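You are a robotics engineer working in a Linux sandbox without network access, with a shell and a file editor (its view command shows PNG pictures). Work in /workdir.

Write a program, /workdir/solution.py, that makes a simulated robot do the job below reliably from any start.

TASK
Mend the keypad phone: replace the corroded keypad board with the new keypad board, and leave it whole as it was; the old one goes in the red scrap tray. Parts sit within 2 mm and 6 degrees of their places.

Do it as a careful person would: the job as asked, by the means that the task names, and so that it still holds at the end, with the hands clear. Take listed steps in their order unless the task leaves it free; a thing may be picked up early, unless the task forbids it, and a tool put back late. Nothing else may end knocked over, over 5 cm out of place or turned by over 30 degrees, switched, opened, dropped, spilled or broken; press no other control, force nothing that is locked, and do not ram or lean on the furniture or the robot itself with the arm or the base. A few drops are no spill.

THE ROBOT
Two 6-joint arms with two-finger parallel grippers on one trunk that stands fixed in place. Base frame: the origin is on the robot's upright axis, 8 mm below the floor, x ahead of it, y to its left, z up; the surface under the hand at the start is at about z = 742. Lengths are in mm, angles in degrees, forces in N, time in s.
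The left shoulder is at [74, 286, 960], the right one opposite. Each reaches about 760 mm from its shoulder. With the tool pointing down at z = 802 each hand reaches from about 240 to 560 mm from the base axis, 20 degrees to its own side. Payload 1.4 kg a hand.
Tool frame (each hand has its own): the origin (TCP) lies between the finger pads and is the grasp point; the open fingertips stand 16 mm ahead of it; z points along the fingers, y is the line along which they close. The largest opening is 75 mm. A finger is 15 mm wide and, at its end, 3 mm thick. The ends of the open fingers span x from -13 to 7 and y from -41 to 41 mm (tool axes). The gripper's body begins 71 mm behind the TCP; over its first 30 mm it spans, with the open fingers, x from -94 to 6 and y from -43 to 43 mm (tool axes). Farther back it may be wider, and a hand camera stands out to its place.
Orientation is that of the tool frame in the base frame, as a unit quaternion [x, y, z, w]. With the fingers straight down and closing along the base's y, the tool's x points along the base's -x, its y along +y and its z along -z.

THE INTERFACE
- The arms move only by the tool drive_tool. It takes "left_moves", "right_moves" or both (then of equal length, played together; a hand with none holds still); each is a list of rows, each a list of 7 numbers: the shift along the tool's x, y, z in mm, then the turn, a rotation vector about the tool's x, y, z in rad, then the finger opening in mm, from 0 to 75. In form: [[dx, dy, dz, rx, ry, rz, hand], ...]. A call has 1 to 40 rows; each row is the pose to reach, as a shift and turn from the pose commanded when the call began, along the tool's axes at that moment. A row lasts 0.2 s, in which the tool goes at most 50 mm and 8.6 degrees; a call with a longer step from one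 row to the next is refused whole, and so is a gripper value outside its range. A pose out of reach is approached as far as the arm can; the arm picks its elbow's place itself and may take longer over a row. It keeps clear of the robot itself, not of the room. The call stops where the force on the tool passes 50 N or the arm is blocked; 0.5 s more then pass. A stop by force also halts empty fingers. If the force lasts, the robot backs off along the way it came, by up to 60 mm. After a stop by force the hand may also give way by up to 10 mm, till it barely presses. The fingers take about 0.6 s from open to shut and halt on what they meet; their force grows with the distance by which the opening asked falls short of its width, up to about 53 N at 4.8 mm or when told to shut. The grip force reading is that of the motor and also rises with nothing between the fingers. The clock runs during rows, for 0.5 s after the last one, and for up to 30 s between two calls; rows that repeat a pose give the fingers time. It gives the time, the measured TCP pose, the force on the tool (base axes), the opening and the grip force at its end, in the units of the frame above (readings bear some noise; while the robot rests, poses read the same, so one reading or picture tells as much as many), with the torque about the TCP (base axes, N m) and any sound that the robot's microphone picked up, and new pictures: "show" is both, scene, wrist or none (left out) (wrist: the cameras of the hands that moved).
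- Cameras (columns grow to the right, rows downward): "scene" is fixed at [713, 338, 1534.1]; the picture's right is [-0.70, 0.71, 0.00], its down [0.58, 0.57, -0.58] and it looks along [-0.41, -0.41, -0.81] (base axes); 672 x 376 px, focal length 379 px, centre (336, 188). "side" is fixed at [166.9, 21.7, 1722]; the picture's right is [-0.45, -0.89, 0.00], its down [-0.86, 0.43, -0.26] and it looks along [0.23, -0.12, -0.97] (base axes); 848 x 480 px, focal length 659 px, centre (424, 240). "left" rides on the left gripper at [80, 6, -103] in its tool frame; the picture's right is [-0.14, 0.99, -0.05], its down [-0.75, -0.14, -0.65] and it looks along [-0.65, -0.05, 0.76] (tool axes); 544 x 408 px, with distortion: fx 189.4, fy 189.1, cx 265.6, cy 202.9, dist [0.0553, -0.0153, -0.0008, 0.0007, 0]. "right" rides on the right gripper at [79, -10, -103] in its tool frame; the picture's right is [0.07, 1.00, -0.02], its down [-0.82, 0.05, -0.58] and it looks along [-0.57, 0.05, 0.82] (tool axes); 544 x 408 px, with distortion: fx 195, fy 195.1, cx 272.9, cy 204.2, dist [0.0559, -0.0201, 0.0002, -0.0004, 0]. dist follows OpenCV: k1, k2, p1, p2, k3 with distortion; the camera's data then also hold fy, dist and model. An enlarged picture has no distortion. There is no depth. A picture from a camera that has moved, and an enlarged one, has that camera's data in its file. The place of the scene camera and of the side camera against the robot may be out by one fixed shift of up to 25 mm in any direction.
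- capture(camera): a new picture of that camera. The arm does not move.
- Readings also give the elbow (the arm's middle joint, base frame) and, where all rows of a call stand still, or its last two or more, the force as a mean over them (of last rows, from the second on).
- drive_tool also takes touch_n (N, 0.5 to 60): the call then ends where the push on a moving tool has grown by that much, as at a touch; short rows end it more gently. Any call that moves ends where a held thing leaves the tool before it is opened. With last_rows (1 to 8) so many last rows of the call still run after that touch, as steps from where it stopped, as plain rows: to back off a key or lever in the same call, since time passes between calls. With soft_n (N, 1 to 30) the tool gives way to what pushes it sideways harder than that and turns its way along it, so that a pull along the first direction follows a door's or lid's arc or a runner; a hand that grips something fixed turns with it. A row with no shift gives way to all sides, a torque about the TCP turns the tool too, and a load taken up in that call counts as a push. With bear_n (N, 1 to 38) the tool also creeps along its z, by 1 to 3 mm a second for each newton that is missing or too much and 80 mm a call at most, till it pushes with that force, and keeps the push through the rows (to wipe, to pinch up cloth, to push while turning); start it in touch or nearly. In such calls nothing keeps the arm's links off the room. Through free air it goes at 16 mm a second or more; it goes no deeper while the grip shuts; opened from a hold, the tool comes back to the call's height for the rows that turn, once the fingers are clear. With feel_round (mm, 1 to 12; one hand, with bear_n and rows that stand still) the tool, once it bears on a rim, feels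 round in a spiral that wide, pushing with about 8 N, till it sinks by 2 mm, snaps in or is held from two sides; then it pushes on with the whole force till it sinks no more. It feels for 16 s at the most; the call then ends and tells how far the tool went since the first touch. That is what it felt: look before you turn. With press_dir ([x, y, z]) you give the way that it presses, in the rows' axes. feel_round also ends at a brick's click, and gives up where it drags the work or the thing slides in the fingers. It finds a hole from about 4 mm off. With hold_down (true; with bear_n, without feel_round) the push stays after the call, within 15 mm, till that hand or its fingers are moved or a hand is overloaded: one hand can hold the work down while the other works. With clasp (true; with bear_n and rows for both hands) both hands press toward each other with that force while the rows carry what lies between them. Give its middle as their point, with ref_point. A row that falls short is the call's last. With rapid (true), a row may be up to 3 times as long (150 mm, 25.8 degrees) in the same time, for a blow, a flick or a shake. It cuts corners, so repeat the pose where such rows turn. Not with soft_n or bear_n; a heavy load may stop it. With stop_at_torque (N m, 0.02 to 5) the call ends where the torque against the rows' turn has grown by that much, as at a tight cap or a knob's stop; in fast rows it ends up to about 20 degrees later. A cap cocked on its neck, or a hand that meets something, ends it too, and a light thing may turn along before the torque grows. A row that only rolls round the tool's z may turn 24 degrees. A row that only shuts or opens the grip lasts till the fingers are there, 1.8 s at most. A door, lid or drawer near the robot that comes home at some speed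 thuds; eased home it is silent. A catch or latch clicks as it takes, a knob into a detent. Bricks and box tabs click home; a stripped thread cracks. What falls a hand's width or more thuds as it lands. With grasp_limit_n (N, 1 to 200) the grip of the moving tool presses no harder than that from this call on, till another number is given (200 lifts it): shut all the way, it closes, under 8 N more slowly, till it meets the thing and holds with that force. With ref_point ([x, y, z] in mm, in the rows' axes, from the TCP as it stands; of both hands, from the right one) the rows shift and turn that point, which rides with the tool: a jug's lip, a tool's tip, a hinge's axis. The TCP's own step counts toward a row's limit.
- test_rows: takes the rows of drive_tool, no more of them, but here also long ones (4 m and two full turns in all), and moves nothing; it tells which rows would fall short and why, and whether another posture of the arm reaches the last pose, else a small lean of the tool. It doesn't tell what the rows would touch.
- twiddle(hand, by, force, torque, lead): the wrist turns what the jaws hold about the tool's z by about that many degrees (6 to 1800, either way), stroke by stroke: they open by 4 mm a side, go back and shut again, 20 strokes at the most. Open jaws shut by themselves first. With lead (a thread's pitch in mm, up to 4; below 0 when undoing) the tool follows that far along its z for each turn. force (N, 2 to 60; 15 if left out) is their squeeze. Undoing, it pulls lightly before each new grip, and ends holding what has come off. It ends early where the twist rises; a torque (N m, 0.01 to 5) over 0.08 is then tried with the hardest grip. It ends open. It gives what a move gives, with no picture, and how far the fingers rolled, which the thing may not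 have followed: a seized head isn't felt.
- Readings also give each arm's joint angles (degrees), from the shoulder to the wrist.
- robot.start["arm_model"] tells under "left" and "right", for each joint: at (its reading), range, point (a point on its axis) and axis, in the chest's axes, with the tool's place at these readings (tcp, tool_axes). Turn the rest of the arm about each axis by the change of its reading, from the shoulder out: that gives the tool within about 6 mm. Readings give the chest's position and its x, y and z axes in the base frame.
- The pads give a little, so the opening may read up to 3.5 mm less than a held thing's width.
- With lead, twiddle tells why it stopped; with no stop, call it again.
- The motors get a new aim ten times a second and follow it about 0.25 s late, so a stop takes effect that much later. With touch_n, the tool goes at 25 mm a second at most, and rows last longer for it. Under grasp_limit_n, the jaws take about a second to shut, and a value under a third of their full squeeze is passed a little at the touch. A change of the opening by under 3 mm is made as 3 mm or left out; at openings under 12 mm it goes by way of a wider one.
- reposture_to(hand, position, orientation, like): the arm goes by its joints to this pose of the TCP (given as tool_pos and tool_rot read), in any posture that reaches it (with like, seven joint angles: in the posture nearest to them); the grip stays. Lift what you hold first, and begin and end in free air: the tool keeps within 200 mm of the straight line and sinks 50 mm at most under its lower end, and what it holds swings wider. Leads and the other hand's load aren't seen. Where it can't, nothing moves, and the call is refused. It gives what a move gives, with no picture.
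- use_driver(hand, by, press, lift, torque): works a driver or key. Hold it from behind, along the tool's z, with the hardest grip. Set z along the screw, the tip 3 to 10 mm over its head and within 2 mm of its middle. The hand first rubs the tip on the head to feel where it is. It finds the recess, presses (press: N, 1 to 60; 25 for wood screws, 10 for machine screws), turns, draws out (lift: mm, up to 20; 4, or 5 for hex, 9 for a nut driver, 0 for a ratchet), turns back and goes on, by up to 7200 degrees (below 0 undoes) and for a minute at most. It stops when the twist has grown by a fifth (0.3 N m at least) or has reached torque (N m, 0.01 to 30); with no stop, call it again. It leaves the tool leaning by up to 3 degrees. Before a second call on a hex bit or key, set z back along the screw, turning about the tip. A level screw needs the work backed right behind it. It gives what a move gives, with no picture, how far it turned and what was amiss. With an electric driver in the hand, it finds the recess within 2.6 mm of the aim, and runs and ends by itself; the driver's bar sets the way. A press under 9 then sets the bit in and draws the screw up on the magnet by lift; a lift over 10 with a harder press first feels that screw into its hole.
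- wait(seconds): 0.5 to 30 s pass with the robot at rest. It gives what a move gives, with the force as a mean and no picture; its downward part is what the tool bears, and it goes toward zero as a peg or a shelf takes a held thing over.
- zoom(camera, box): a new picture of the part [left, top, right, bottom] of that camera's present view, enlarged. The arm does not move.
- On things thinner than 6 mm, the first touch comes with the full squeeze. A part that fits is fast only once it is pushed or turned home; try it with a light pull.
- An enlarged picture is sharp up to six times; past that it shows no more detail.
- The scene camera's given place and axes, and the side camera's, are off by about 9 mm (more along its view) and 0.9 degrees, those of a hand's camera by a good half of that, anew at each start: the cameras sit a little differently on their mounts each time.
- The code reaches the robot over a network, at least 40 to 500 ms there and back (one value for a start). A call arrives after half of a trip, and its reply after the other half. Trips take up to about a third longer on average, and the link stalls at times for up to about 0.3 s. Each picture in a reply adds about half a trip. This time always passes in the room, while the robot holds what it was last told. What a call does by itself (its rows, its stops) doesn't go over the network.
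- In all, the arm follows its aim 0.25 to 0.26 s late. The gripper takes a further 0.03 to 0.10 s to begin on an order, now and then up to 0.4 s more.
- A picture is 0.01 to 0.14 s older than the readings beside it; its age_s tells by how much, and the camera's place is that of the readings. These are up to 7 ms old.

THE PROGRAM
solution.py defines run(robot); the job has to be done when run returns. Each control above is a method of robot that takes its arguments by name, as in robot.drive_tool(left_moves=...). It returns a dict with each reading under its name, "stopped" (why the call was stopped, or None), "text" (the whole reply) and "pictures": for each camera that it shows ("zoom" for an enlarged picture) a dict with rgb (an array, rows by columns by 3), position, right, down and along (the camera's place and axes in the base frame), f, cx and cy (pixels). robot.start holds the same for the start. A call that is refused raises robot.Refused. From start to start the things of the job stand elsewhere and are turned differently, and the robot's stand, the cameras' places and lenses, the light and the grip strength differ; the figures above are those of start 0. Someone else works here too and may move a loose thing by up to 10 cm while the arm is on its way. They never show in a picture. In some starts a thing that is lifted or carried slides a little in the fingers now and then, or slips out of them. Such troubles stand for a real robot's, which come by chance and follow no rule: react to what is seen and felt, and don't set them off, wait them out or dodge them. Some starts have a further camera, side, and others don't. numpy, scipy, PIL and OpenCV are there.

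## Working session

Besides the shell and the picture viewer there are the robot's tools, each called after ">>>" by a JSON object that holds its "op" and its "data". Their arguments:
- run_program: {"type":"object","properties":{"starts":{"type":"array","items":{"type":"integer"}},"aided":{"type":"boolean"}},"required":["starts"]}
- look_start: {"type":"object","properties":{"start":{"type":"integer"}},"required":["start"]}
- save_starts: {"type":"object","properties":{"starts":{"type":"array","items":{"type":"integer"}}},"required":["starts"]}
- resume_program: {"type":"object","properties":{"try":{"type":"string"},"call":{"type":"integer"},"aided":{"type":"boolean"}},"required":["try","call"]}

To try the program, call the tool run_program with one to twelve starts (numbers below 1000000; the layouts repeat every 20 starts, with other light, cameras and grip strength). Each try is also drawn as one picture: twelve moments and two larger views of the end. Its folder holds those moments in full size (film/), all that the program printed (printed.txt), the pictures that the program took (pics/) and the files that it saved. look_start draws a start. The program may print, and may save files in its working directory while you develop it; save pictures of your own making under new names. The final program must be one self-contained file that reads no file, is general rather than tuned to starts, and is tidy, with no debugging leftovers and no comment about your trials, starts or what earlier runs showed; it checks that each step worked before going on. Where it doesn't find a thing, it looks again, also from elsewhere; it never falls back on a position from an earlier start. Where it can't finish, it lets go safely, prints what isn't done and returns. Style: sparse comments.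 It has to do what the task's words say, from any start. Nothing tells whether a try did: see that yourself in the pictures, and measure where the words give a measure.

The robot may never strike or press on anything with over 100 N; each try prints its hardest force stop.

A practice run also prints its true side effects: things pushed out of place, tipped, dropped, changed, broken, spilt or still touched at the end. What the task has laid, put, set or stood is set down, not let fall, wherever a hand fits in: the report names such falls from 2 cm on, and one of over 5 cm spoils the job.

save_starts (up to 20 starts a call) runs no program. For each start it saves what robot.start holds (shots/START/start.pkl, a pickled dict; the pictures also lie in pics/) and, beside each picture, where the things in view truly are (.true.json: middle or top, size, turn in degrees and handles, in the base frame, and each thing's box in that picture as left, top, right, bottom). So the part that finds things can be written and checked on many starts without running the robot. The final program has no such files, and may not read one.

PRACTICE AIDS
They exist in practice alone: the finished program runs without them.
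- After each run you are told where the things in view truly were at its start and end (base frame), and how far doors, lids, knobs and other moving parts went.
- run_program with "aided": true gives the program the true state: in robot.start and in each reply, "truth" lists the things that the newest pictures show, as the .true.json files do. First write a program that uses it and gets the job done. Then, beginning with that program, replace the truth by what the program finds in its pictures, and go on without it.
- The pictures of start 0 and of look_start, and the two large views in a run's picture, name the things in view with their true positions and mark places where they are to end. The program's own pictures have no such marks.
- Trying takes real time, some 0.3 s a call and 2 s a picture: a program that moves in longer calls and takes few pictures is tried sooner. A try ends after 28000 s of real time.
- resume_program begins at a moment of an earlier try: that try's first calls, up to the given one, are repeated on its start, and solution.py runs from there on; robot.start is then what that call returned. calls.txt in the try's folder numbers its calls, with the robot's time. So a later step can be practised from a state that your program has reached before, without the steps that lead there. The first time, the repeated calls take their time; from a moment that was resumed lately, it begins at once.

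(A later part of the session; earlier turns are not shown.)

View /workdir/view/a.png

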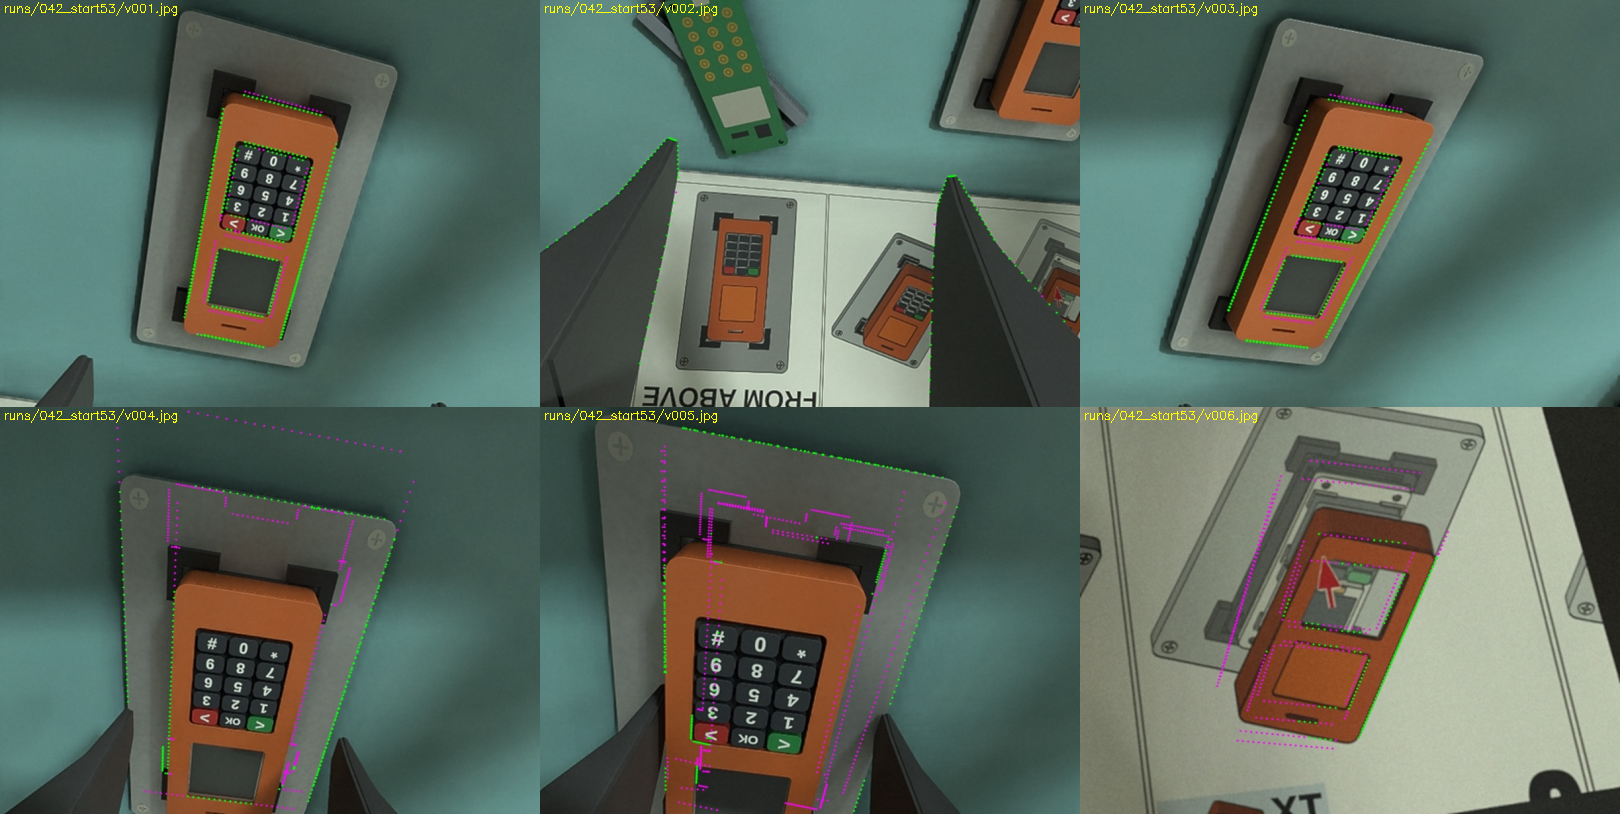

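```bash
cd /workdir && cat src/a_geom.py src/b_shapes.py src/c_vision.py
```

```text
"""Replace the keypad board of the phone. Lengths are in mm, poses are 4 x 4 matrices."""
from contextlib import contextmanager, nullcontext, suppress
from itertools import islice, product

import cv2
import numpy as np
from scipy.optimize import least_squares
from scipy.spatial.transform import Rotation


class Trouble(Exception):
    pass


# ---------------------------------------------------------------- geometry

def pose(p=(0, 0, 0), turn=(0, 0, 0)):
    T = np.eye(4)
    T[:3, :3] = cv2.Rodrigues(np.radians(turn))[0]
    T[:3, 3] = p
    return T


def flat(x=0.0, y=0.0, z=0.0, yaw=0.0):
    return pose((x, y, z), (0, 0, yaw))


def raised(T, by):
    return flat(z=by) @ T


def inv(T):
    out = np.eye(4)
    out[:3, :3] = T[:3, :3].T
    out[:3, 3] = -T[:3, :3].T @ T[:3, 3]
    return out


def apply(T, P):
    return np.asarray(P, float) @ T[:3, :3].T + T[:3, 3]


def scaled(T, factor):
    out = T.copy()
    out[:3, 3] *= factor
    return out


def rotvec(T):
    return Rotation.from_matrix(T[:3, :3]).as_rotvec()


def yaw_of(T):
    return np.degrees(np.arctan2(T[1, 0], T[0, 0]))


def tilt_of(T):
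    return np.degrees(np.arccos(np.clip(T[2, 2], -1, 1)))


def levelled(T):
    return flat(*T[:3, 3], yaw_of(T))


def as_lying(T):
    return levelled(T) if tilt_of(T) < 3 else T


def wrap(angle):
    return (angle + 180) % 360 - 180


def gap(A, B):
    """Shift (mm) and turn (degrees) that lead from A to B, in A's axes."""
    D = inv(A) @ B
    return np.r_[D[:3, 3], np.degrees(rotvec(D))]


def nudged(T, d):
    return T @ pose(d[:3], d[3:])


def apart(A, B):
    return np.linalg.norm(A[:2, 3] - B[:2, 3])


def corners(lo, hi):
    return np.array(list(product(*zip(lo, hi))), float)


def grid(*axes):
    return np.stack(np.meshgrid(*axes), -1).reshape(-1, len(axes))


# ---------------------------------------------------------------- what the things look like
# A shape is a table of edge points: place, tangent, outward normal, height of the wall below, tone.
# A tone weighs log R, G, B and strong redness so that the inside of the edge scores higher than the outside.
# Sizes are nominal, x points to the display end; the true scale is measured at run time.

DARK = (-1 / 3, -1 / 3, -1 / 3, 0)
PALE = (1, 0, 0, -1)
GREY = (1.4, -0.8, -0.6, -3)
RED = (1, -0.7, -0.3, 0)
ORANGE = (0.8, -0.3, -0.5, 0)
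GOLD = (0.7, 0, -0.7, 0)
GREEN = (-0.4, 1.2, -0.8, 0)
OLIVE = (0.3, 0.85, -1, -1.5)


def line(a, b, z, tone, wall=0.0, step=2.0):
    a, d = np.array(a, float), np.subtract(b, a)
    n = max(1, round(np.linalg.norm(d) / step))
    tx, ty = d / np.linalg.norm(d)
    return [[*(a + d * (i + 0.5) / n), z, tx, ty, 0, ty, -tx, 0, wall, *tone] for i in range(n)]


def rect(x0, x1, y0, y1, z, tone, wall=0.0, r=1.0, step=2.0):
    sides = [((x0 + r, y0), (x1 - r, y0)), ((x1, y0 + r), (x1, y1 - r)),
             ((x1 - r, y1), (x0 + r, y1)), ((x0, y1 - r), (x0, y0 + r))]
    return [row for a, b in sides for row in line(a, b, z, tone, wall, step)]


def disc(x, y, r, z, tone, n):
    turns = np.arange(n) * 2 * np.pi / n
    return [[x + r * c, y + r * s, z, -s, c, 0, c, s, 0, 0, *tone] for c, s in zip(np.cos(turns), np.sin(turns))]


def mirrored(rows):
    return [np.multiply(row, [sx, sy, 1] * 3 + [1] * 5) for row in rows for sx in (1, -1) for sy in (1, -1)]


def holder_shape():
    bracket = [((65, 14), (65, 31)), ((64, 32.15), (47, 32.15)), ((45.85, 31), (45.85, 27.5)), ((60.5, 13), (64, 13))]
    quarter = [row for a, b in bracket for row in line(a, b, 5.1, DARK, 5.1, 1)]
    quarter += line((42, 26), (0, 26), 6, DARK, 6, 3) + line((58.9, 0), (58.9, 11), 6, DARK, 6)
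    return rect(-85.15, 85.15, -50.2, 50.2, 0, GREY, r=6, step=3) + mirrored(quarter)


def cover_shape():
    window = np.negative(ORANGE)
    return (rect(-59, 59, -26, 26, 18.1, ORANGE, 18.1, 7) + rect(-44.15, -2.45, -18, 18, 18.1, window, r=3)
            + rect(7.75, 40.55, -16.2, 16.2, 18.1, window, r=2))


def frame_shape():
    return rect(-56.25, 56.25, -22.35, 22.35, 3.4, PALE, 3.4, 4.5, 1.5) + mirrored(disc(51, 16.4, 1.65, 3.4, DARK, 10))


def call_keys_shape():
    return rect(12.4, 19.6, 6.3, 16.9, 9.7, GREEN, r=1.5, step=0.7) + rect(12.4, 19.6, -16.9, -6.3, 9.7, RED, r=1.5, step=0.7)


def keypad_shape():
    return rect(-22.3, 22.3, -19.25, 19.25, 6.6, DARK, 6.6, 10) + call_keys_shape()


def display_shape():
    return rect(-12.9, 18, -15.9, 15.9, 6.1, DARK) + rect(-18.25, -14.35, -9.7, 9.7, 6.1, ORANGE)


def earpiece_shape():
    return rect(-4.15, 4.15, -8.05, 8.05, 6.3, GOLD, 5.2, 2.5, 0.5)


def board_shape(tone, pads=False):
    rows = rect(-54.2, 54.2, -21.3, 21.3, 3.2, tone, 3.2, 4)
    for patch in ((7.6, 31, -15.6, 15.6), (34.75, 44.5, 2.9, 12.6), (36.7, 40.6, -13.6, -1.9)):
        rows += rect(*patch, 3.35, np.negative(tone))
    for i, j in product(range(5 * pads), (-1, 0, 1)):
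        rows += disc(-40.63 + 8.7 * i, 11.6 * j, 2.96, 3.35, RED, 4)
    return rows


def tray_shape():
    """Without the far end, so that it fits trays of any length."""
    return [row for a, b in (((-65, -48), (60, -48)), ((60, 48), (-65, 48)), ((-77, 36), (-77, -36)))
            for row in line(a, b, 24, RED, 24)]


def finger_shape(opening):
    outline = np.array([(-40, 1.46, -25.8), (-6, -0.16, 14.1), (7, 0, 15.1), (7, 2.93, 16.2),
                        (7.6, 7.58, -12.2), (7.6, 17.58, -36)]) + (0, opening / 2, 0)
    normals = [(0, -1, 0), (0, -1, 0), (1, 0, 1), (0, 1, 0), (0, 1, 0)]
    rows = [[*(a + (b - a) * (i + 1) / (n + 1)), *((b - a) / np.linalg.norm(b - a)), *normal, 0, *DARK]
            for a, b, normal, n in zip(outline, outline[1:], normals, (16, 8, 6, 14, 10)) for i in range(n)]
    return np.vstack([rows, np.multiply(rows, [1, -1, 1] * 3 + [1] * 5)])


class Thing:
    """Its origin is the middle of its underside. seat: (x, z) of its place in the holder, or on the frame.
    tip: height of the fingertips when it is gripped. entry: how far over its seat it is free of the phone."""

    def __init__(self, name, shape, size, tone=None, seat=(0, 0), tip=0.0, entry=0.0, squeeze=15, riders=()):
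        self.name, self.shape, self.size, self.tone = name, np.array(shape), np.array(size, float), tone
        self.seat, self.tip, self.entry, self.squeeze, self.riders = flat(seat[0], 0, seat[1]), tip, entry, squeeze, riders
        self.lo, self.hi = self.size * (-0.5, -0.5, 0), self.size * (0.5, 0.5, 1)
        self.pose, self.lost, self.misses = None, False, 0

    def with_riders(self):
        return np.vstack([self.shape] + [r.shape + np.r_[r.seat[:3, 3], np.zeros(11)] for r in self.riders])

    def outline(self, margin=(0, 0)):
        """Points all over its underside, in its own axes."""
        x, y = self.hi[:2] + margin
        return grid(np.linspace(-x, x, 15), np.linspace(-y, y, 9), [0])

    def covers(self, P, margin=0):
        """How many of these points lie over or under it."""
        return np.all(np.abs(apply(inv(self.pose), P)[..., :2]) < self.hi[:2] + margin, axis=-1).sum()

    def off(self, goal):
        """How far its corners are from where they would be at the goal: sideways and in height."""
        C = corners(self.lo, self.hi)[::2]
        d = apply(inv(goal) @ self.pose, C) - C
        return np.linalg.norm(d[:, :2], axis=1).max(), np.abs(d[:, 2]).max()


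# ---------------------------------------------------------------- pictures

def shades(rgb):
    log = np.log(rgb + 14)
    return np.concatenate([log, np.maximum(log[..., :1] - log[..., 1:2] - 0.25, 0)], -1)


class Picture:
    def __init__(self, data):
        self.rgb = np.ascontiguousarray(data["rgb"])
        self.h, self.w = self.rgb.shape[:2]
        self.f = np.array([data["f"], data.get("fy", data["f"])])
        self.c = np.array([data["cx"], data["cy"]]) - 0.5
        self.dist = data.get("dist")
        self.pose = pose(data["position"])
        self.pose[:3, :3] = Rotation.from_matrix(np.c_[data["right"], data["down"], data["along"]]).as_matrix()
        self.smooth = cv2.GaussianBlur(self.rgb.astype(np.float32), (0, 0), 0.7)
        self.hidden = np.zeros((self.h, self.w), np.uint8)

    def project(self, P):
        xy = P[..., :2] / np.maximum(P[..., 2:], 1.0)
        if self.dist is not None:
            r2 = np.minimum((xy ** 2).sum(-1, keepdims=True), 3.3)
            xy = xy * (1 + self.dist[0] * r2 + self.dist[1] * r2 ** 2)
        return xy * self.f + self.c

    def sample(self, uv):
        return cv2.remap(self.smooth, uv.astype(np.float32), None, cv2.INTER_LINEAR, borderMode=cv2.BORDER_REPLICATE)

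    def shows(self, uv):
        u, v = np.moveaxis(np.round(np.clip(uv, -9, 9999)).astype(int), -1, 0)
        inside = (u > 2) & (v > 2) & (u < self.w - 3) & (v < self.h - 3)
        return inside & (self.hidden[np.clip(v, 0, self.h - 1), np.clip(u, 0, self.w - 1)] == 0)

    def hide(self, P):
        hull = cv2.convexHull(np.clip(self.project(P), -9999, 9999).astype(np.int32))
        cv2.fillConvexPoly(self.hidden, hull, 1)

    def colours(self, P):
        """The shades at a 2-d array of points in the room, and whether they are in view."""
        uv = self.project(apply(inv(self.pose), P))
        return shades(self.sample(uv)), self.shows(uv)


def blobs(pic, thing, table):
    """Poses of the patches on the table that have the thing's tone and size, the likeliest first."""
    cell, x0, y0 = 2.5, 50, -750
    X, Y = np.meshgrid(np.arange(x0, 800, cell), np.arange(y0, -y0, cell))
    colour, seen = pic.colours(np.stack([X, Y, np.full(X.shape, table + 6 + thing.size[2] / 2)], -1))
    if not seen.any():
        return []
    tone = colour @ thing.tone
    found = []
    for level in np.arange(np.percentile(tone[seen], 15), tone[seen].max(), 0.06):
        mask = cv2.morphologyEx(((tone > level) & seen).astype(np.uint8), cv2.MORPH_CLOSE, np.ones((3, 3), np.uint8))
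        for contour in cv2.findContours(mask, cv2.RETR_LIST, cv2.CHAIN_APPROX_SIMPLE)[0]:
            (u, v), (a, b), yaw = cv2.minAreaRect(contour)
            ratio = (np.array([max(a, b), min(a, b)]) + 1) * cell / (np.sort(thing.size[:2])[::-1] + 0.4 * thing.size[2])
            fill = -cv2.contourArea(contour, True) / (a * b + 1)
            if 0.75 < ratio[0] < 1.25 and 0.7 < ratio[1] < 1.45 and fill > 0.45:
                found.append((np.abs(np.log(ratio)) @ (2, 1) - fill, x0 + u * cell, y0 + v * cell, yaw + 90 * (a < b)))
    poses = []
    for _, x, y, yaw in sorted(found):
        T = flat(x, y, table + 6, yaw)
        if all(apart(T, other) > 12 for other in poses):
            poses.append(T)
    return poses[:4]


def looks_corroded(pic, T):
    """A sound board is much greener than its metal shield, a corroded one isn't."""
    places = [grid(np.linspace(*xs, 8), (-y, y), [3.2]) for xs, y in (((-45, 0), 19), ((10, 28), 9))]
    base, shield = np.median(pic.colours(apply(T, places))[0] @ (-1, 1, 0, 0), axis=1)
    return base - shield < 0.22


def shows_grille(pic, T):
    """The earpiece is plain gold but for the dark grille in its top."""
    places = [grid((-0.5, 0.5, 1.5), (-y, y), [6.3]) for y in (3, 7)]
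    middle, rim = np.median(pic.colours(apply(T, places))[0][..., 0], axis=1)
    return rim - middle > 0.3


def behind_box(P, T, lo, hi):
    """Which points (camera frame) a box with pose T hides."""
    eye = inv(T)[:3, 3]
    ray = apply(inv(T), P) - eye
    ray[np.abs(ray) < 1e-9] = 1e-9
    a, b = (lo - eye) / ray, (hi - eye) / ray
    enter = np.minimum(a, b).max(1)
    return (enter < np.maximum(a, b).min(1)) & (enter < 1)


class Edges:
    """The edge points of a shape that a picture should show, and where they are found in it."""

    def __init__(self, pic, shape, T, boxes=()):
        eye = inv(T)[:3, 3]
        P = shape[:, 0:3].copy()
        wall_seen = ((eye - P) * shape[:, 6:9]).sum(1) > 0
        P[wall_seen, 2] -= shape[wall_seen, 9]
        C = apply(T, P)
        ok = pic.shows(pic.project(C)) & (C[:, 2] > 20)
        for box in boxes:
            ok &= ~behind_box(C, *box)
        self.pic, self.P, self.rows = pic, P[ok], shape[ok]
        self.uv = pic.project(C[ok])
        along = pic.project(apply(T, self.P + 0.1 * self.rows[:, 3:6])) - self.uv
        outward = pic.project(apply(T, self.P + 0.1 * self.rows[:, 6:9])) - self.uv
        self.along = along / (np.linalg.norm(along, axis=1, keepdims=True) + 1e-12)
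        normal = self.along[:, ::-1] * (1, -1)
        self.normal = normal * np.where((normal * outward).sum(1) < 0, -1, 1)[:, None]

    def profile(self, reach):
        """Along each normal: the offsets, the contrast in the edge's tone, and the plain slope."""
        s = np.arange(-reach - 1.5, reach + 1.51, 0.5)
        uv = self.uv[:, None] + self.normal[:, None] * s[:, None]
        rgb = sum(self.pic.sample(uv + k * self.along[:, None]) for k in (-1.5, 0, 1.5)) / 3
        tone = (shades(rgb) * self.rows[:, None, 10:]).sum(-1)
        slope = np.linalg.norm(rgb[:, 1:-5] + rgb[:, 2:-4] - rgb[:, 4:-2] - rgb[:, 5:-1], axis=-1)
        return s[3:-3], tone[:, :-6] - tone[:, 6:], slope

    def match(self, reach):
        s, contrast, slope = self.profile(reach)
        rows = np.arange(len(slope))
        k = (np.sqrt(np.clip(contrast, 0, None)) * np.exp(-0.7 * (s / reach) ** 2)).argmax(1)
        j = np.clip((slope * (np.abs(s - s[k][:, None]) < 1.1)).argmax(1), 1, len(s) - 2)
        a, b, c = slope[rows, j - 1], slope[rows, j], slope[rows, j + 1]
        offset = s[j] + 0.5 * np.clip((a - c) / np.minimum(2 * (a - 2 * b + c), -1e-6), -1, 1)
        self.target = self.uv + self.normal * offset[:, None]
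        self.weight = np.clip((contrast[rows, k] - 0.04) / 0.08, 0, 1) * (k > 0) * (k < len(s) - 1)

    def misfit(self, T):
        return ((self.pic.project(apply(T, self.P)) - self.target) * self.normal).sum(1)

    def jacobian(self, T):
        moved = [self.pic.project(apply(nudged(T, d), self.P)) - self.uv for d in np.eye(6) * 0.01]
        return (np.array(moved) * self.normal).sum(-1).T * 100


def coarse_fit(pic, shape, T, reach, boxes, turning):
    """The best of many shifts and turns of the shape, by the votes of its edge points."""
    e = Edges(pic, shape, T, boxes)
    if len(e.P) < 16:
        return T
    per_mm = pic.f[0] / np.linalg.norm(T[:3, 3])
    s, contrast, _ = e.profile(np.ceil(2.2 * reach * per_mm))
    width = int(reach * per_mm / 6) * 2 + 1
    votes = cv2.blur(cv2.dilate(np.clip(contrast, 0, 0.3).astype(np.float32), np.ones((1, width), np.uint8)), (width, 1))
    eye = inv(T)[:3, 3]
    ways = np.array([[1, 0, 0, 0, 0, 0], [0, 1, 0, 0, 0, 0], [*eye / np.linalg.norm(eye), 0, 0, 0], [0, 0, 0, 0, 0, 0.7 * turning]])
    steps = grid(*[np.linspace(-reach, reach, n) for n in ((13, 13, 3, 7) if turning else (17, 17, 9, 1))]) @ ways
    k = np.clip(np.rint(2 * (steps @ e.jacobian(T).T - s[0])).astype(int), 0, len(s) - 1)
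    score = votes[np.arange(len(e.P)), k].mean(1) - 0.002 * np.linalg.norm(steps, axis=1) / reach
    return nudged(T, steps[score.argmax()])


def fit(pic, shape, T, reach, boxes=(), slack=(10, 10, 10, 5, 5, 8)):
    """The pose of a shape in the camera's frame, and the share of its edge points that agree with it."""
    prior = T
    while reach > 1.5:
        T = coarse_fit(pic, shape, T, reach, boxes, slack[5] > 2)
        reach /= 2.2
    for span, noise in ((7, 2.5), (5, 1.5), (4, 0.9), (3, 0.6), (3, 0.5)):
        e = Edges(pic, shape, T, boxes)
        if len(e.P) < max(16, 0.15 * len(shape)):
            return prior, 0.0
        e.match(span)
        J = e.jacobian(T)
        hold = (3 * noise / np.array(slack, float)) ** 2
        for _ in range(4):
            r = e.misfit(T)
            JW = J.T * (e.weight / (1 + (r / noise) ** 2))
            T = nudged(T, -np.linalg.solve(JW @ J + np.diag(hold), JW @ r + hold * gap(prior, T)))
    good = (np.abs(r) < 1.2) & (e.weight > 0)
    lengthwise = np.abs(e.rows[:, 6]) < 0.7
    return T, min((good[some].sum() + 1) / (some.sum() + 2) for some in (lengthwise, ~lengthwise))
```

```bash
cd /workdir && cat src/d_hand.py
```

```text
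# ---------------------------------------------------------------- the arms

DOWN = pose(turn=(0, 180, 0))
FINGERTIP = np.array([7.0, 0, 16])
FINGER_HEEL = np.array([-6.0, 0, 14])
FINGER_HULL = np.array([(8.5, -1, 17.5), (8.5, 4.5, 17.5), (-7, -1, 17.5), (-7, 4.5, 17.5),
                        (9, -1, -55), (9, 27, -55), (-70, -1, -55), (-70, 27, -55)])
BODY = (-94, -50, -80), (6, 50, -66)
CAMERA = (68, -18, -130), (105, 18, -92)
HAND_HULL = np.vstack([corners(*CAMERA), corners(*BODY), FINGERTIP])
WRIST = np.array([-44.0, 0, -240])
SHELF = (168, 855)  # front and top of the robot's own platform
JOINTS = [0, 1, 3, 4, 5, 6]
STIFFNESS = np.array([80, 80, 80, 10, 10, 10]) * 1000.0  # N mm / rad
# Swinging the command to and fro across each joint's friction lets the joint creep to the middle.
SHAKE = np.radians([0.5, 1.4, -0.9, 0.6, 0.8, 0.8])
FADE = np.linspace(1.4, 0.3, 14)


def grasp_pose(tip, lean=0, flip=0):
    """The tool's pose over a thing, with the lowest corner of the fingertips at the height tip."""
    T = pose((0.12 * lean - 6, 0, 0), (0, -lean, 0)) @ DOWN @ pose(-FINGERTIP)
    return flat(z=tip - min(apply(T, FINGER_HEEL)[2], 0), yaw=flip) @ T


def off_shelf(T):
    """The nearest pose in which the hand is clear of the platform."""
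    depths = SHELF - apply(T, HAND_HULL)[:, ::2]
    x, z = depths[np.all(depths > 0, axis=1)].max(axis=0, initial=0)
    return (flat(x) if x < z else flat(z=z)) @ T


class Chain:
    def __init__(self, start, name):
        model, axes, origin = start["arm_model"][name], np.array(start["chest axes"]), np.array(start["chest position"])
        self.q0 = np.radians(model["at"])[JOINTS]
        self.points = np.array(model["point"])[JOINTS] @ axes + origin
        self.axes = np.array(model["axis"])[JOINTS] @ axes
        self.axes /= np.linalg.norm(self.axes, axis=1, keepdims=True)
        self.tool = pose(np.array(model["tcp"]) @ axes + origin)
        self.tool[:3, :3] = Rotation.from_matrix((np.array(model["tool_axes"]) @ axes).T).as_matrix()
        self.limits = np.array(model["range"], float)[JOINTS]
        self.limits[2, 0] = 32  # the elbow stays bent

    def forward(self, q):
        T, points, axes = np.eye(4), [], []
        for point, axis, angle in zip(self.points, self.axes, np.degrees(q - self.q0)):
            points.append(apply(T, point))
            axes.append(T[:3, :3] @ axis)
            turn = pose(turn=axis * angle)
            turn[:3, 3] = point - turn[:3, :3] @ point
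            T = T @ turn
        T = T @ self.tool
        return T, np.hstack([np.cross(axes, T[:3, 3] - points), axes]).T

    def inverse(self, T, q):
        for _ in range(20):
            now, J = self.forward(q)
            step = np.linalg.lstsq(J, np.r_[T[:3, 3] - now[:3, 3], rotvec(T @ inv(now))], rcond=None)[0]
            size = np.abs(step).max()
            q = q + step * 0.5 / max(size, 0.5)
            if size < 1e-4:
                return q
        raise Trouble("a pose is out of reach")

    def allows(self, q):
        T = self.forward(q)[0]
        at_pedestal = np.linalg.norm(apply(T, HAND_HULL)[:, :2] - self.points[0, :2], axis=1).min() < 70
        margin = (np.degrees(q)[:, None] - self.limits) * (1, -1)
        return margin.min() > 6 and np.allclose(off_shelf(T), T) and not at_pedestal

    def bearing(self, T):
        """The direction from the shoulder to the tool, and the tool's heading against it."""
        x, y = T[:2, 3] - self.points[0, :2]
        direction = np.degrees(np.arctan2(y, x))
        return direction, wrap(yaw_of(T @ DOWN) - direction)


class Hand:
    """aim is the reading at which the arm would settle; offsets turn read joint angles into true ones."""

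    def __init__(self, robot, name):
        self.robot, self.name, self.side = robot, name, 1 if name == "left" else -1
        self.chain = Chain(robot.start, name)
        self.q, self.offsets = self.chain.q0, np.zeros(6)
        self.note(robot.start)
        self.aim, self.opening = self.reading, 75
        self.lens = Picture(robot.start["pictures"][name])
        self.eye = inv(self.reading) @ self.lens.pose
        self.held = self.grip = None
        self.scale = 1.0
        self.load, self.unloaded = np.zeros(3), self.aim
        self.parked = False

    def note(self, reply):
        self.reading = pose(reply[self.name + "_tool_pos"])
        self.reading[:3, :3] = Rotation.from_quat(reply[self.name + "_tool_rot"]).as_matrix()
        self.q = self.chain.inverse(self.reading, np.radians(reply[self.name + "_joint angles"])[JOINTS])
        self.width = reply[self.name + "_gripper_width"]

    @property
    def tool(self):
        return self.chain.forward(self.q + self.offsets)[0]

    @property
    def camera(self):
        return self.tool @ self.eye

    def anchor(self, tool):
        self.offsets = self.chain.inverse(tool, self.q) - self.q

    def wound(self, q, force):
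        """The command at which the soft joints, held at q, push with this force."""
        return q + force @ self.chain.forward(q + self.offsets)[1][:3] / STIFFNESS

    def reaches(self, T, force=None):
        direction, heading = self.chain.bearing(T)
        if abs(heading) > 135 or np.linalg.norm(apply(T, WRIST) - self.chain.points[1]) > 530:
            return False
        try:
            q = self.chain.inverse(T, np.radians([direction, 25, 100, 55, 90, -heading])) - self.offsets
        except Trouble:
            return False
        return self.chain.allows(q) and (force is None or self.chain.allows(self.wound(q, force)))

    def send(self, poses, **options):
        for i in range(0, len(poses), 40):
            steps = [inv(self.aim) @ T for T in poses[i:i + 40]]
            rows = [[float(v) for v in (*D[:3, 3], *rotvec(D), self.opening)] for D in steps]
            try:
                reply = self.robot.drive_tool(**{self.name + "_moves": rows}, **options)
            except self.robot.Refused as refusal:
                raise Trouble(f"a move was refused: {refusal}") from refusal
            self.note(reply)
            if reply["stopped"]:
                self.aim, self.load = self.reading, np.zeros(3)
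                raise Trouble(f"the {self.name} arm {reply['stopped']}")
            if "out of reach" in reply["text"]:
                self.relax()
                raise Trouble(f"the {self.name} arm fell short")
            self.aim = poses[i + len(rows) - 1]

    def relax(self):
        """Makes the present pose the commanded one."""
        self.aim, self.load = self.reading, np.zeros(3)
        with suppress(self.robot.Refused):
            self.note(self.robot.reposture_to(hand=self.name, position=self.aim[:3, 3].tolist(),
                                              orientation=Rotation.from_matrix(self.aim[:3, :3]).as_quat().tolist(),
                                              like=np.insert(np.degrees(self.q), 2, 0).tolist()))

    def path(self, A, B, step):
        """A straight path that turns the way round that the wrist allows."""
        yaws = [sum(self.chain.bearing(T)) for T in (A, B)]
        first, last = (inv(flat(*T[:3, 3], yaw)) @ T for T, yaw in zip((A, B), yaws))
        tilt, shift = gap(first, last), B[:3, 3] - A[:3, 3]
        n = int(max(np.linalg.norm(shift) / step, (abs(yaws[1] - yaws[0]) + np.linalg.norm(tilt)) / min(step, 5))) + 1
        ease = [t * t * (3 - 2 * t) for t in np.arange(1, n + 1) / n]
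        return [flat(*(A[:3, 3] + t * shift), yaws[0] + t * (yaws[1] - yaws[0])) @ nudged(first, t * tilt) for t in ease]

    def go(self, *targets, step=25, settle=False, shake=False, touching=False):
        """Moves the tool through true poses. Returns how far it stays above its aim."""
        q = self.chain.inverse(self.aim, self.q) + self.offsets
        joints = []
        for A, B in zip((self.chain.forward(q)[0], *targets), targets):
            for T in self.path(A, B, step):
                q = self.chain.inverse(T, q)
                joints.append(q - self.offsets)
        swing = [FADE[0] * shake] * len(joints)
        if settle or shake:
            swing += [*FADE, 0]
            joints += joints[-1:] * (len(FADE) + 1)
        self.parked = False
        signs = (-1) ** np.arange(len(joints))[::-1]
        self.send([off_shelf(self.chain.forward(q + SHAKE * a)[0]) for q, a in zip(joints, signs * swing)])
        short = self.reading[2, 3] - self.aim[2, 3]
        miss = gap(self.aim, self.reading)
        if not touching and np.linalg.norm(miss[:3]) > 15:
            self.aim = self.reading
        elif not touching and (settle or shake):
            self.aim = nudged(self.aim, 0.5 * miss)
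        return short

    def bear(self, force):
        """Presses with this force on what the fingertips touch."""
        if not self.load.any():
            self.unloaded = self.aim
        q = self.chain.inverse(self.unloaded, self.q)
        forces = np.linspace(self.load, force, int(np.linalg.norm(force - self.load) / 2) + 2)
        self.load = forces[-1]
        self.send([self.chain.forward(self.wound(q, f))[0] for f in (*forces, self.load)])

    def fingers(self, opening, **options):
        self.opening = min(opening, 75)
        self.send([self.aim] * 2, **options)

    def masked(self, pic):
        pic.pose = self.camera
        for side in (1, -1):
            pic.hide(apply(inv(self.eye), (FINGER_HULL + (0, self.width / 2, 0)) * (1, side, 1)))
        pic.hide(apply(inv(self.eye), corners(*BODY)))
        return pic

    def wide_view(self):
        pic = self.masked(Picture(self.robot.capture(camera=self.name)["pictures"][self.name]))
        if self.held:
            pic.hide(apply(inv(self.eye) @ self.grip, corners(self.held.lo - 3, self.held.hi + 3)))
        return pic

    def zoom(self, points):
        """An enlarged picture of these points in the room."""
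        size = np.array([self.lens.w, self.lens.h])
        uv = np.clip(self.lens.project(apply(inv(self.camera), points)), 0, size)
        half = size * np.clip((np.ptp(uv, axis=0) / size).max(), 0.18, 1) / 2
        middle = np.clip((uv.min(0) + uv.max(0)) / 2, half, size - half)
        box = [int(round(v)) for v in (*(middle - half), *(middle + half))]
        return Picture(self.robot.zoom(camera=self.name, box=box)["pictures"]["zoom"])

    def calibrate_eye(self):
        """Finds where the camera truly sits from the outline of the open fingers."""
        pic = self.zoom(apply(self.tool, corners((-25, -55, -15), (20, 55, 25))))
        T, quality = fit(pic, finger_shape(self.opening), inv(self.eye), 14, slack=(10, 10, 10, 0.6, 0.6, 0.6))
        if quality > 0.6:
            self.eye = inv(T)
        return quality > 0.6
```

```bash
cd /workdir && cat src/f_job.py
```

```text
# ---------------------------------------------------------------- the repair

# Ways for both hands to be at the phone with 1 to 2 cm between them: the lean of the hand that
# pulls the cover, then the direction, lean and roll of the hand that holds the phone down.
STANCES = ((0, 60, 55, 100), (0, 62, 48, 121), (-6, 68, 44, 128), (-12, 68, 40, 121), (10, 60, 58, 100), (10, 62, 52, 114),
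           (-12, 74, 42, 135), (-12, 83, 44, 142), (20, 56, 60, 98), (-12, 88, 44, 149))
HOLD_DOWN = np.array([2.5, 0, -14])  # N


class Repair(Bench):

    # -------- planning

    def serves(self, part, place, hand, lean, flip):
        tools = [as_lying(place) @ grasp_pose(part.tip + z, lean, flip) for z in (40, -5)]
        in_view = (tools[0] @ hand.eye)[0, 3] > SHELF[0]
        return in_view and lean >= self.least_lean(place) and all(map(hand.reaches, tools))

    def grasps(self, part, place):
        options = product(LEANS, self.nearer_first(place), (0, 180))
        return [(hand, lean, flip) for lean, hand, flip in options if self.serves(part, place, hand, lean, flip)]

    def route(self, part, goals):
        """A grasp, and either a goal or a spot from which the part can be taken anew, turned or by the other hand."""
        takes = self.grasps(part, part.pose)
        for grasp, goal in product(takes, goals):
            if self.serves(part, goal, *grasp):
                return grasp, goal, True
        gives = [grasp for goal in goals for grasp in self.grasps(part, goal)]
        between = flat(*(part.pose[:2, 3] + goals[0][:2, 3]) / 2)
        for n in (2, 8):
            for spot in self.spots(part, between, (0, 180, 90, -90, 60, -120, 120, -60) if takes and gives else ()):
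                grasp = next((g for g in takes[:n] if self.serves(part, spot, *g)), None)
                if grasp and any(self.serves(part, spot @ flat(yaw=-6), *g) and self.serves(part, spot @ flat(yaw=6), *g) for g in gives[:n]):
                    return grasp, spot, False
        raise Trouble(f"no way is found to carry the {part.name}")

    # -------- taking

    def hover(self, hand, part, tool):
        """Brings the tool to a pose that is given in the part's axes."""
        for _ in range(4):
            self.travel(hand, as_lying(part.pose) @ tool, settle=True)
            if not self.look(hand, part):
                raise Trouble(f"the {part.name} isn't where it was")
            target = as_lying(part.pose) @ tool
            if apart(hand.tool, target) < 3 and abs(gap(hand.tool, target)[5]) < 3:
                break

    def straddle(self, hand, part, grasp):
        """Brings the open fingers down on both sides of the part, closer to it where room is short."""
        def target(above=0.0):
            return as_lying(part.pose) @ raised(grasp, above)

        on_table = part.tip < 0 and not self.is_seated(part)
        for play in (20, 6) if tilt_of(part.pose) < 6 else (6,):
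            hand.opening = min(75, part.size[1] + 20)
            self.hover(hand, part, raised(grasp, part.size[2] - part.tip + 22))
            hand.opening = min(hand.opening, part.size[1] * hand.scale + play)
            halt = 6 if play > 6 else part.size[2] - part.tip + 4
            hand.go(target(halt), step=8, settle=True)
            if not self.look(hand, part) or apart(hand.tool, target(halt)) > 6:
                raise Trouble(f"the {part.name} isn't where it was")
            for _ in range(3):
                hand.go(target(halt), target(-part.misses * on_table), step=8, settle=True, shake=play == 6, touching=on_table)
                short, halt = hand.tool[2, 3] - target()[2, 3], 0
                if on_table or abs(short) < 0.8:
                    break
            if part.tip + short < part.size[2] + (2 if play == 6 else -0.7):
                return
            hand.go(target(short + 15), step=8)
        raise Trouble(f"the fingers don't get down beside the {part.name}")

    def obstacle(self, part):
        """What has to be slid away before the fingers have room: the part itself, a neighbour, or None."""
        body, fingers = (apply(part.pose, part.outline(margin)) for margin in ((0, 0), (12 - part.hi[0], 12)))
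        near = [thing for thing in self.besides(part) if thing.covers(fingers)]
        if near and tilt_of(part.pose) < 6 and not any(thing.covers(body, -7) for thing in self.besides(part)):
            return part
        if near and part.misses > 1 and not self.is_seated(part) and not self.rest.covers(part.pose[:3, 3], -30):
            return next((thing for thing in near if thing in self.parts and not (thing.lost or self.is_seated(thing))), part)
        return None

    def way_out(self, part):
        """The shift along the table that best frees a part. From the tray's rim it leads into the tray."""
        def crowding(shift):
            return sum(thing.covers(room + shift * k) for thing in self.besides(part) for k in (0.5, 1)) + 0.3 * np.linalg.norm(shift)

        if self.tray.covers(part.pose[:3, 3]):
            return (self.tray.pose - part.pose)[:3, 3] * (0.7, 0.7, 0)
        room = apply(part.pose, part.outline((4, 24)))
        return min(grid(range(-55, 56, 10), range(-55, 56, 10), [0]), key=crowding)

    def slide(self, part, shift):
        """Draws a part along with the fingertips on its top."""
        hand, lean, flip = self.route(part, [part.pose])[0]
        touch = grasp_pose(part.size[2] + (10 if part.riders else 0), lean, flip)
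        hand.opening = 75
        self.hover(hand, part, raised(touch, 22))
        hand.fingers(part.size[1] - 13)
        pressed = as_lying(part.pose) @ raised(touch, -7)
        lag = 12 * shift / np.linalg.norm(shift)
        hand.go(pressed, pose(shift + lag) @ pressed, step=3, touching=True)
        part.pose, part.lost = hand.tool @ inv(touch), True
        hand.go(hand.tool, raised(hand.tool, 25), step=8, settle=True)
        self.look(hand, part)

    def pinch(self, hand, part):
        hand.fingers(0, grasp_limit_n=part.squeeze)
        if abs(hand.width - part.size[1] * hand.scale + 0.5) > 2:
            raise Trouble(f"the grip on the {part.name} is {hand.width:.1f} mm wide")
        hand.held, hand.grip = part, inv(hand.tool) @ part.pose

    def pick(self, part, hand, lean, flip):
        try:
            self.straddle(hand, part, grasp_pose(part.tip, lean, flip))
            self.pinch(hand, part)
        except Trouble:
            part.misses += 1
            raise
        part.misses = 0
        self.lift(hand)

    def lift(self, hand):
        """Raises what the hand holds until it is seen at carrying height."""
        part = hand.held
        part.pose = hand.tool @ hand.grip
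        inside = self.seat(part)[2, 3] + part.entry - part.pose[2, 3]
        if inside > 0 and apart(part.pose, self.seat(part)) < 10:
            hand.go(raised(hand.tool, inside), step=1.5, shake=True, touching=True)
        for _ in range(3):
            hand.go(raised(hand.tool, max(0, self.carry_height(part) - (hand.tool @ hand.grip)[2, 3])), step=8, settle=True)
            self.look(hand, anchoring=False)
            if part.pose[2, 3] > self.carry_height(part) - 3:
                return
        raise Trouble(f"the {part.name} doesn't rise")

    # -------- putting

    def release(self, hand):
        part, hand.held = hand.held, None
        if part:
            part.pose = hand.tool @ hand.grip
        hand.fingers(hand.width + 12)
        start = hand.tool
        hand.go(raised(start, max(self.table + 70 - start[2, 3], 10)), step=10, settle=True)
        if part and not self.look(hand, part):
            raise Trouble(f"the {part.name} isn't seen where it was put")

    def set_down(self, hand, goal):
        """Lowers what the hand holds until the arm is borne up, and lets go."""
        target = goal @ inv(hand.grip)
        for depth in (2, 6, 10, 14, 18, 22):
            short = hand.go(raised(target, -depth), step=5, settle=True, touching=True)
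            if short > 2.5:
                break
        if not 2.5 < short < 16:
            raise Trouble(f"the {hand.held.name} doesn't come to rest at the height expected")
        hand.go(raised(target, short - depth - 1), touching=True, settle=True)
        self.release(hand)

    def put_on_table(self, hand, goal):
        self.travel(hand, raised(goal, 18) @ inv(hand.grip), settle=True)
        self.look(hand)
        self.set_down(hand, goal)

    def aside(self, part, side=0, turns=(0,)):
        """Free spots for a part, first those on the robot's side of the lane along which things are carried."""
        near = self.holder.pose @ flat(-95, self.local(part.pose)[1] + 5 * side)
        near[0, 3] = max(near[0, 3], SHELF[0] + 112)
        return self.spots(part, near, yaw_of(inv(self.holder.pose) @ part.pose) + np.array(turns))

    def put_aside(self, hand, _=None):
        part = hand.held
        part.pose = hand.tool @ hand.grip
        for reserve, turns in ((18, (0,)), (3, (0, 45, -45, 90, -90))):
            for spot in self.aside(part, hand.side, turns):
                tools = (flat(x, 0, z) @ spot @ inv(hand.grip) for x in (-reserve, reserve) for z in (-8, 40))
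                if all(map(hand.reaches, tools)) and self.grasps(part, spot):
                    self.put_on_table(hand, spot)
                    return
        raise Trouble(f"there is no room for the {part.name} on the table")

    def tray_places(self):
        return [raised(self.tray.pose, 3.5) @ flat(yaw=flip) for flip in (0, 180)]

    def put_in_tray(self, hand, goal):
        part = hand.held
        for _ in range(4):
            self.travel(hand, flat(-30, 0, 38) @ goal @ inv(hand.grip), settle=True)
            if not self.look(hand, self.tray) and not self.spot(hand, self.tray):
                raise Trouble("the tray isn't where it was")
            goal = min(self.tray_places(), key=lambda T: abs(wrap(yaw_of(T) - yaw_of(part.pose))))
            if part.off(goal)[0] < 45:
                hand.go(raised(goal, 32) @ inv(hand.grip), step=10, settle=True)
                self.set_down(hand, goal)
                return
        raise Trouble("the hand doesn't get over the tray")

    def put_in_phone(self, hand, goal, entry=None):
        part = hand.held
        entry = entry or part.entry
        self.travel(hand, raised(goal, entry + 4) @ inv(hand.grip), settle=True)
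        for _ in range(4):
            self.look(hand)
            for _ in range(5):
                hand.go(raised(goal, entry - 2) @ inv(hand.grip), settle=True)
                self.look(hand)
                if part.off(goal)[0] < 0.8:
                    break
            hand.go(raised(goal, -1) @ inv(hand.grip), step=1.2, shake=True, touching=True)
            self.look(hand)
            if self.is_seated(part):
                self.release(hand)
                return
            hand.go(raised(goal, entry + 2) @ inv(hand.grip), step=2, shake=True)
        raise Trouble(f"the {part.name} doesn't go into its place")

    # -------- the cover's snap fit

    def stance(self):
        for reserve, (lean, direction, slant, roll), hand in product((15, 4, -8, -25), STANCES, self.nearer_first(self.holder.pose)):
            helper = self.other(hand)
            grasp = flat(40 * hand.scale) @ grasp_pose(self.cover.tip, lean)
            thumb = (self.holder.pose @ flat(-28, 0, 25, -direction * helper.side) @ pose(turn=(0, -slant, 0))
                     @ flat(yaw=roll * helper.side) @ DOWN @ flat(z=-FINGERTIP[2]))
            if (all(hand.reaches(raised(self.seat(self.cover) @ grasp, z)) for z in (0, 35)) and helper.reaches(self.over(helper, thumb))
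                    and helper.reaches(thumb) and helper.reaches(flat(-reserve) @ thumb, HOLD_DOWN)):
                return hand, grasp, thumb
        hand, lean, _ = self.route(self.cover, [self.cover.pose])[0]
        return hand, grasp_pose(self.cover.tip, lean), None

    def over(self, helper, thumb):
        return pose(self.holder.pose[:3, :3] @ (-4, 22 * helper.side, 26)) @ thumb

    @contextmanager
    def held_down(self, helper, thumb):
        """The other hand keeps the phone in its holder, through the cover's keypad window."""
        beside = self.holder.pose @ flat(-10, 170 * helper.side) @ grasp_pose(115, 10)
        over = self.over(helper, thumb)
        helper.opening = 0
        try:
            helper.go(beside, over, settle=True)
            self.anchor(helper, self.picture(helper, [(self.holder, self.holder.pose)], 10))
            helper.go(raised(thumb, 8), step=10, settle=True)
            if apart(helper.tool, thumb) > 6:
                raise Trouble("the other hand doesn't get over the phone")
            helper.go(raised(thumb, -1), step=4, touching=True)
            helper.bear(HOLD_DOWN * next((k for k in (1, 0.8, 0.6, 0.4) if helper.reaches(helper.tool, HOLD_DOWN * k)), 0.2))
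            yield
        finally:
            with suppress(Trouble):
                helper.bear(0)
            helper.go(raised(helper.tool, 10), over, beside)
            helper.opening = 75
            self.park(helper)

    def keys_came_along(self, hand):
        lift = self.cover.pose[2, 3] - self.seat(self.cover)[2, 3]
        guess = raised(self.cover.pose @ inv(self.seat(self.cover)) @ self.seat(self.keypad), -lift / 2)
        T, quality = fit(self.last_picture, np.array(call_keys_shape()), scaled(inv(hand.camera) @ guess, 1 / hand.scale), 6,
                         slack=(10, 10, 20, 0.5, 0.5, 3))
        return quality > 0.3 and (hand.camera @ scaled(T, hand.scale))[2, 3] > guess[2, 3]

    def pull_cover(self):
        """Rocks the cover off the back shell, which may sit looser in the holder than the cover does on it."""
        hand, grasp, thumb = self.stance()
        self.straddle(hand, self.cover, grasp)
        hand.fingers(self.cover.size[1] + 8)
        with nullcontext() if thumb is None else self.held_down(self.other(hand), thumb):
            self.pinch(hand, self.cover)
            seat, grasp = self.cover.pose, inv(hand.grip)
            for pull in range(6, 70, 4):
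                hand.go(*(seat @ pose((0, 0, pull), (roll, 0, 0)) @ grasp for roll in (2.5, 2.5, -2.5, -2.5, 0)), step=6, touching=True)
                if (hand.tool @ hand.grip)[2, 3] > seat[2, 3] + 3:
                    break
            hand.go(raised(seat, 6) @ grasp, step=4, touching=True)
        for _ in range(2):
            hand.go(raised(seat, 10) @ inv(hand.grip), step=2, shake=True, touching=True)
            self.look(hand)
            if self.cover.pose[2, 3] > seat[2, 3] + 6:
                break
        else:
            hand.go(hand.tool, settle=True, touching=True)
            self.release(hand)
            raise Trouble("the cover doesn't come loose")
        if self.keys_came_along(hand):
            self.put_in_phone(hand, self.seat(self.cover), 9)
            self.press_cover()
            raise Trouble("the phone came out with its cover")
        self.lift(hand)
        return hand

    def press_cover(self):
        """Presses on the cover's rim until it sits as low as it does when snapped home."""
        hand = self.nearer_first(self.holder.pose)[0]
        seat = self.seat(self.cover)
        top = seat @ flat(4) @ grasp_pose(self.cover.size[2] * hand.scale, self.upright(hand) or 0)
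        for force in (16, 26, 36, 42, 42):
            hand.opening = 40 * hand.scale
            self.travel(hand, raised(top, 8), settle=True)
            self.look(hand, self.cover)
            hand.go(raised(top, 3), settle=True)
            hand.go(raised(top, -2), step=3, settle=True, touching=True)
            hand.bear((0, 0, -force))
            hand.bear(0)
            hand.go(raised(top, 12), step=6, settle=True)
            hand.fingers(75)
            if self.look(hand, self.cover) and self.is_seated(self.cover) and gap(seat, self.cover.pose)[2] < 0.55:
                return
        raise Trouble("the cover doesn't snap home")

    # -------- the steps

    def is_seated(self, part):
        sideways, height = part.off(self.seat(part))
        return sideways < (2.2 if part in self.parts else 2.8) and height < (4 if part is self.cover else 2.7)

    def is_aside(self, part):
        return tilt_of(part.pose) < 4 and not any(thing.covers(apply(part.pose, part.outline()), 5) for thing in self.besides(part))

    def is_scrapped(self, part):
        outline = apply(inv(self.tray.pose) @ part.pose, corners(part.lo, part.hi))
        return np.all(np.abs(outline[:, :2]) < self.tray.hi[:2] + 3) and tilt_of(part.pose) < 9 and outline[:, 2].mean() < 17

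    def move(self, part, done, goals, put):
        while True:
            for thing in (part, self.tray):
                if thing.lost:
                    self.search(thing)
            if done(part):
                return
            self.moves_left -= 1
            if self.moves_left < 0:
                raise Trouble(f"the {part.name} doesn't get to its place")
            obstacle = self.obstacle(part)
            if obstacle:
                self.slide(obstacle, self.way_out(obstacle))
                part.misses, part.lost = 0, True
            elif part is self.cover and self.is_seated(part):
                self.put_aside(self.pull_cover())
            else:
                grasp, goal, direct = self.route(part, goals())
                self.pick(part, *grasp)
                (put if direct else self.put_on_table)(grasp[0], goal)

    def take_off(self, part):
        self.move(part, self.is_aside, lambda: list(islice(self.aside(part), 20)) or [part.pose], self.put_aside)

    def scrap(self, part):
        self.tray.lost = True
        self.move(part, self.is_scrapped, self.tray_places, self.put_in_tray)

    def install(self, part):
        self.move(part, self.is_seated, lambda: [self.seat(part)], self.put_in_phone)

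    def check_riders(self):
        """The keypad, the display and the earpiece lie loose on the frame."""
        hand, lean, _ = self.route(self.frame, [self.frame.pose])[0]
        hand.opening = 75
        self.hover(hand, self.frame, grasp_pose(35, lean))
        for rider in self.frame.riders:
            if rider.pose is None:
                rider.pose = self.seat(rider)
                self.look(hand, rider)
        for rider in self.frame.riders:
            self.install(rider)

    def empty_hands(self):
        """Sets down whatever is still held."""
        for hand in self.hands:
            hand.note(self.robot.wait(seconds=0.5))
            part = hand.held
            if hand.load.any():
                hand.bear(0)
            if part and abs(hand.width - part.size[1] * hand.scale) > 4:
                part.pose, part.lost, hand.held = hand.tool @ hand.grip, True, None
            elif part:
                with suppress(Trouble):
                    self.put_aside(hand)
            if hand.held:
                with suppress(Trouble):
                    hand.go(raised(hand.tool, self.table - (hand.tool @ hand.grip)[2, 3]), step=4, touching=True)
            if hand.opening == 0:
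                with suppress(Trouble):
                    self.release(hand)

    def attempt(self, step, *parts):
        self.moves_left = 14
        for tries_left in reversed(range(9)):
            try:
                return step(*parts)
            except Trouble as trouble:
                print(f"Snag: {trouble}.")
                self.empty_hands()
                if not tries_left:
                    raise

    def mend(self):
        steps = [("finding the things", self.survey),
                 ("taking the cover off", self.take_off, self.cover),
                 ("taking the frame out", self.take_off, self.frame),
                 ("putting the corroded board in the tray", self.scrap, self.old),
                 ("fitting the new board", self.install, self.new),
                 ("putting the frame back", self.install, self.frame),
                 ("having the small parts in their places", self.check_riders),
                 ("putting the cover back", self.install, self.cover),
                 ("pressing the cover home", self.press_cover)]
        try:
            while steps:
                self.attempt(*steps[0][1:])
                steps.pop(0)
            print("The phone is mended and the corroded board is in the scrap tray.")
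        except Trouble:
            print("Not done: " + ", ".join(step[0] for step in steps) + ".")
        for hand in self.hands:
            with suppress(Trouble):
                self.park(hand)


def run(robot):
    Repair(robot).mend()
```

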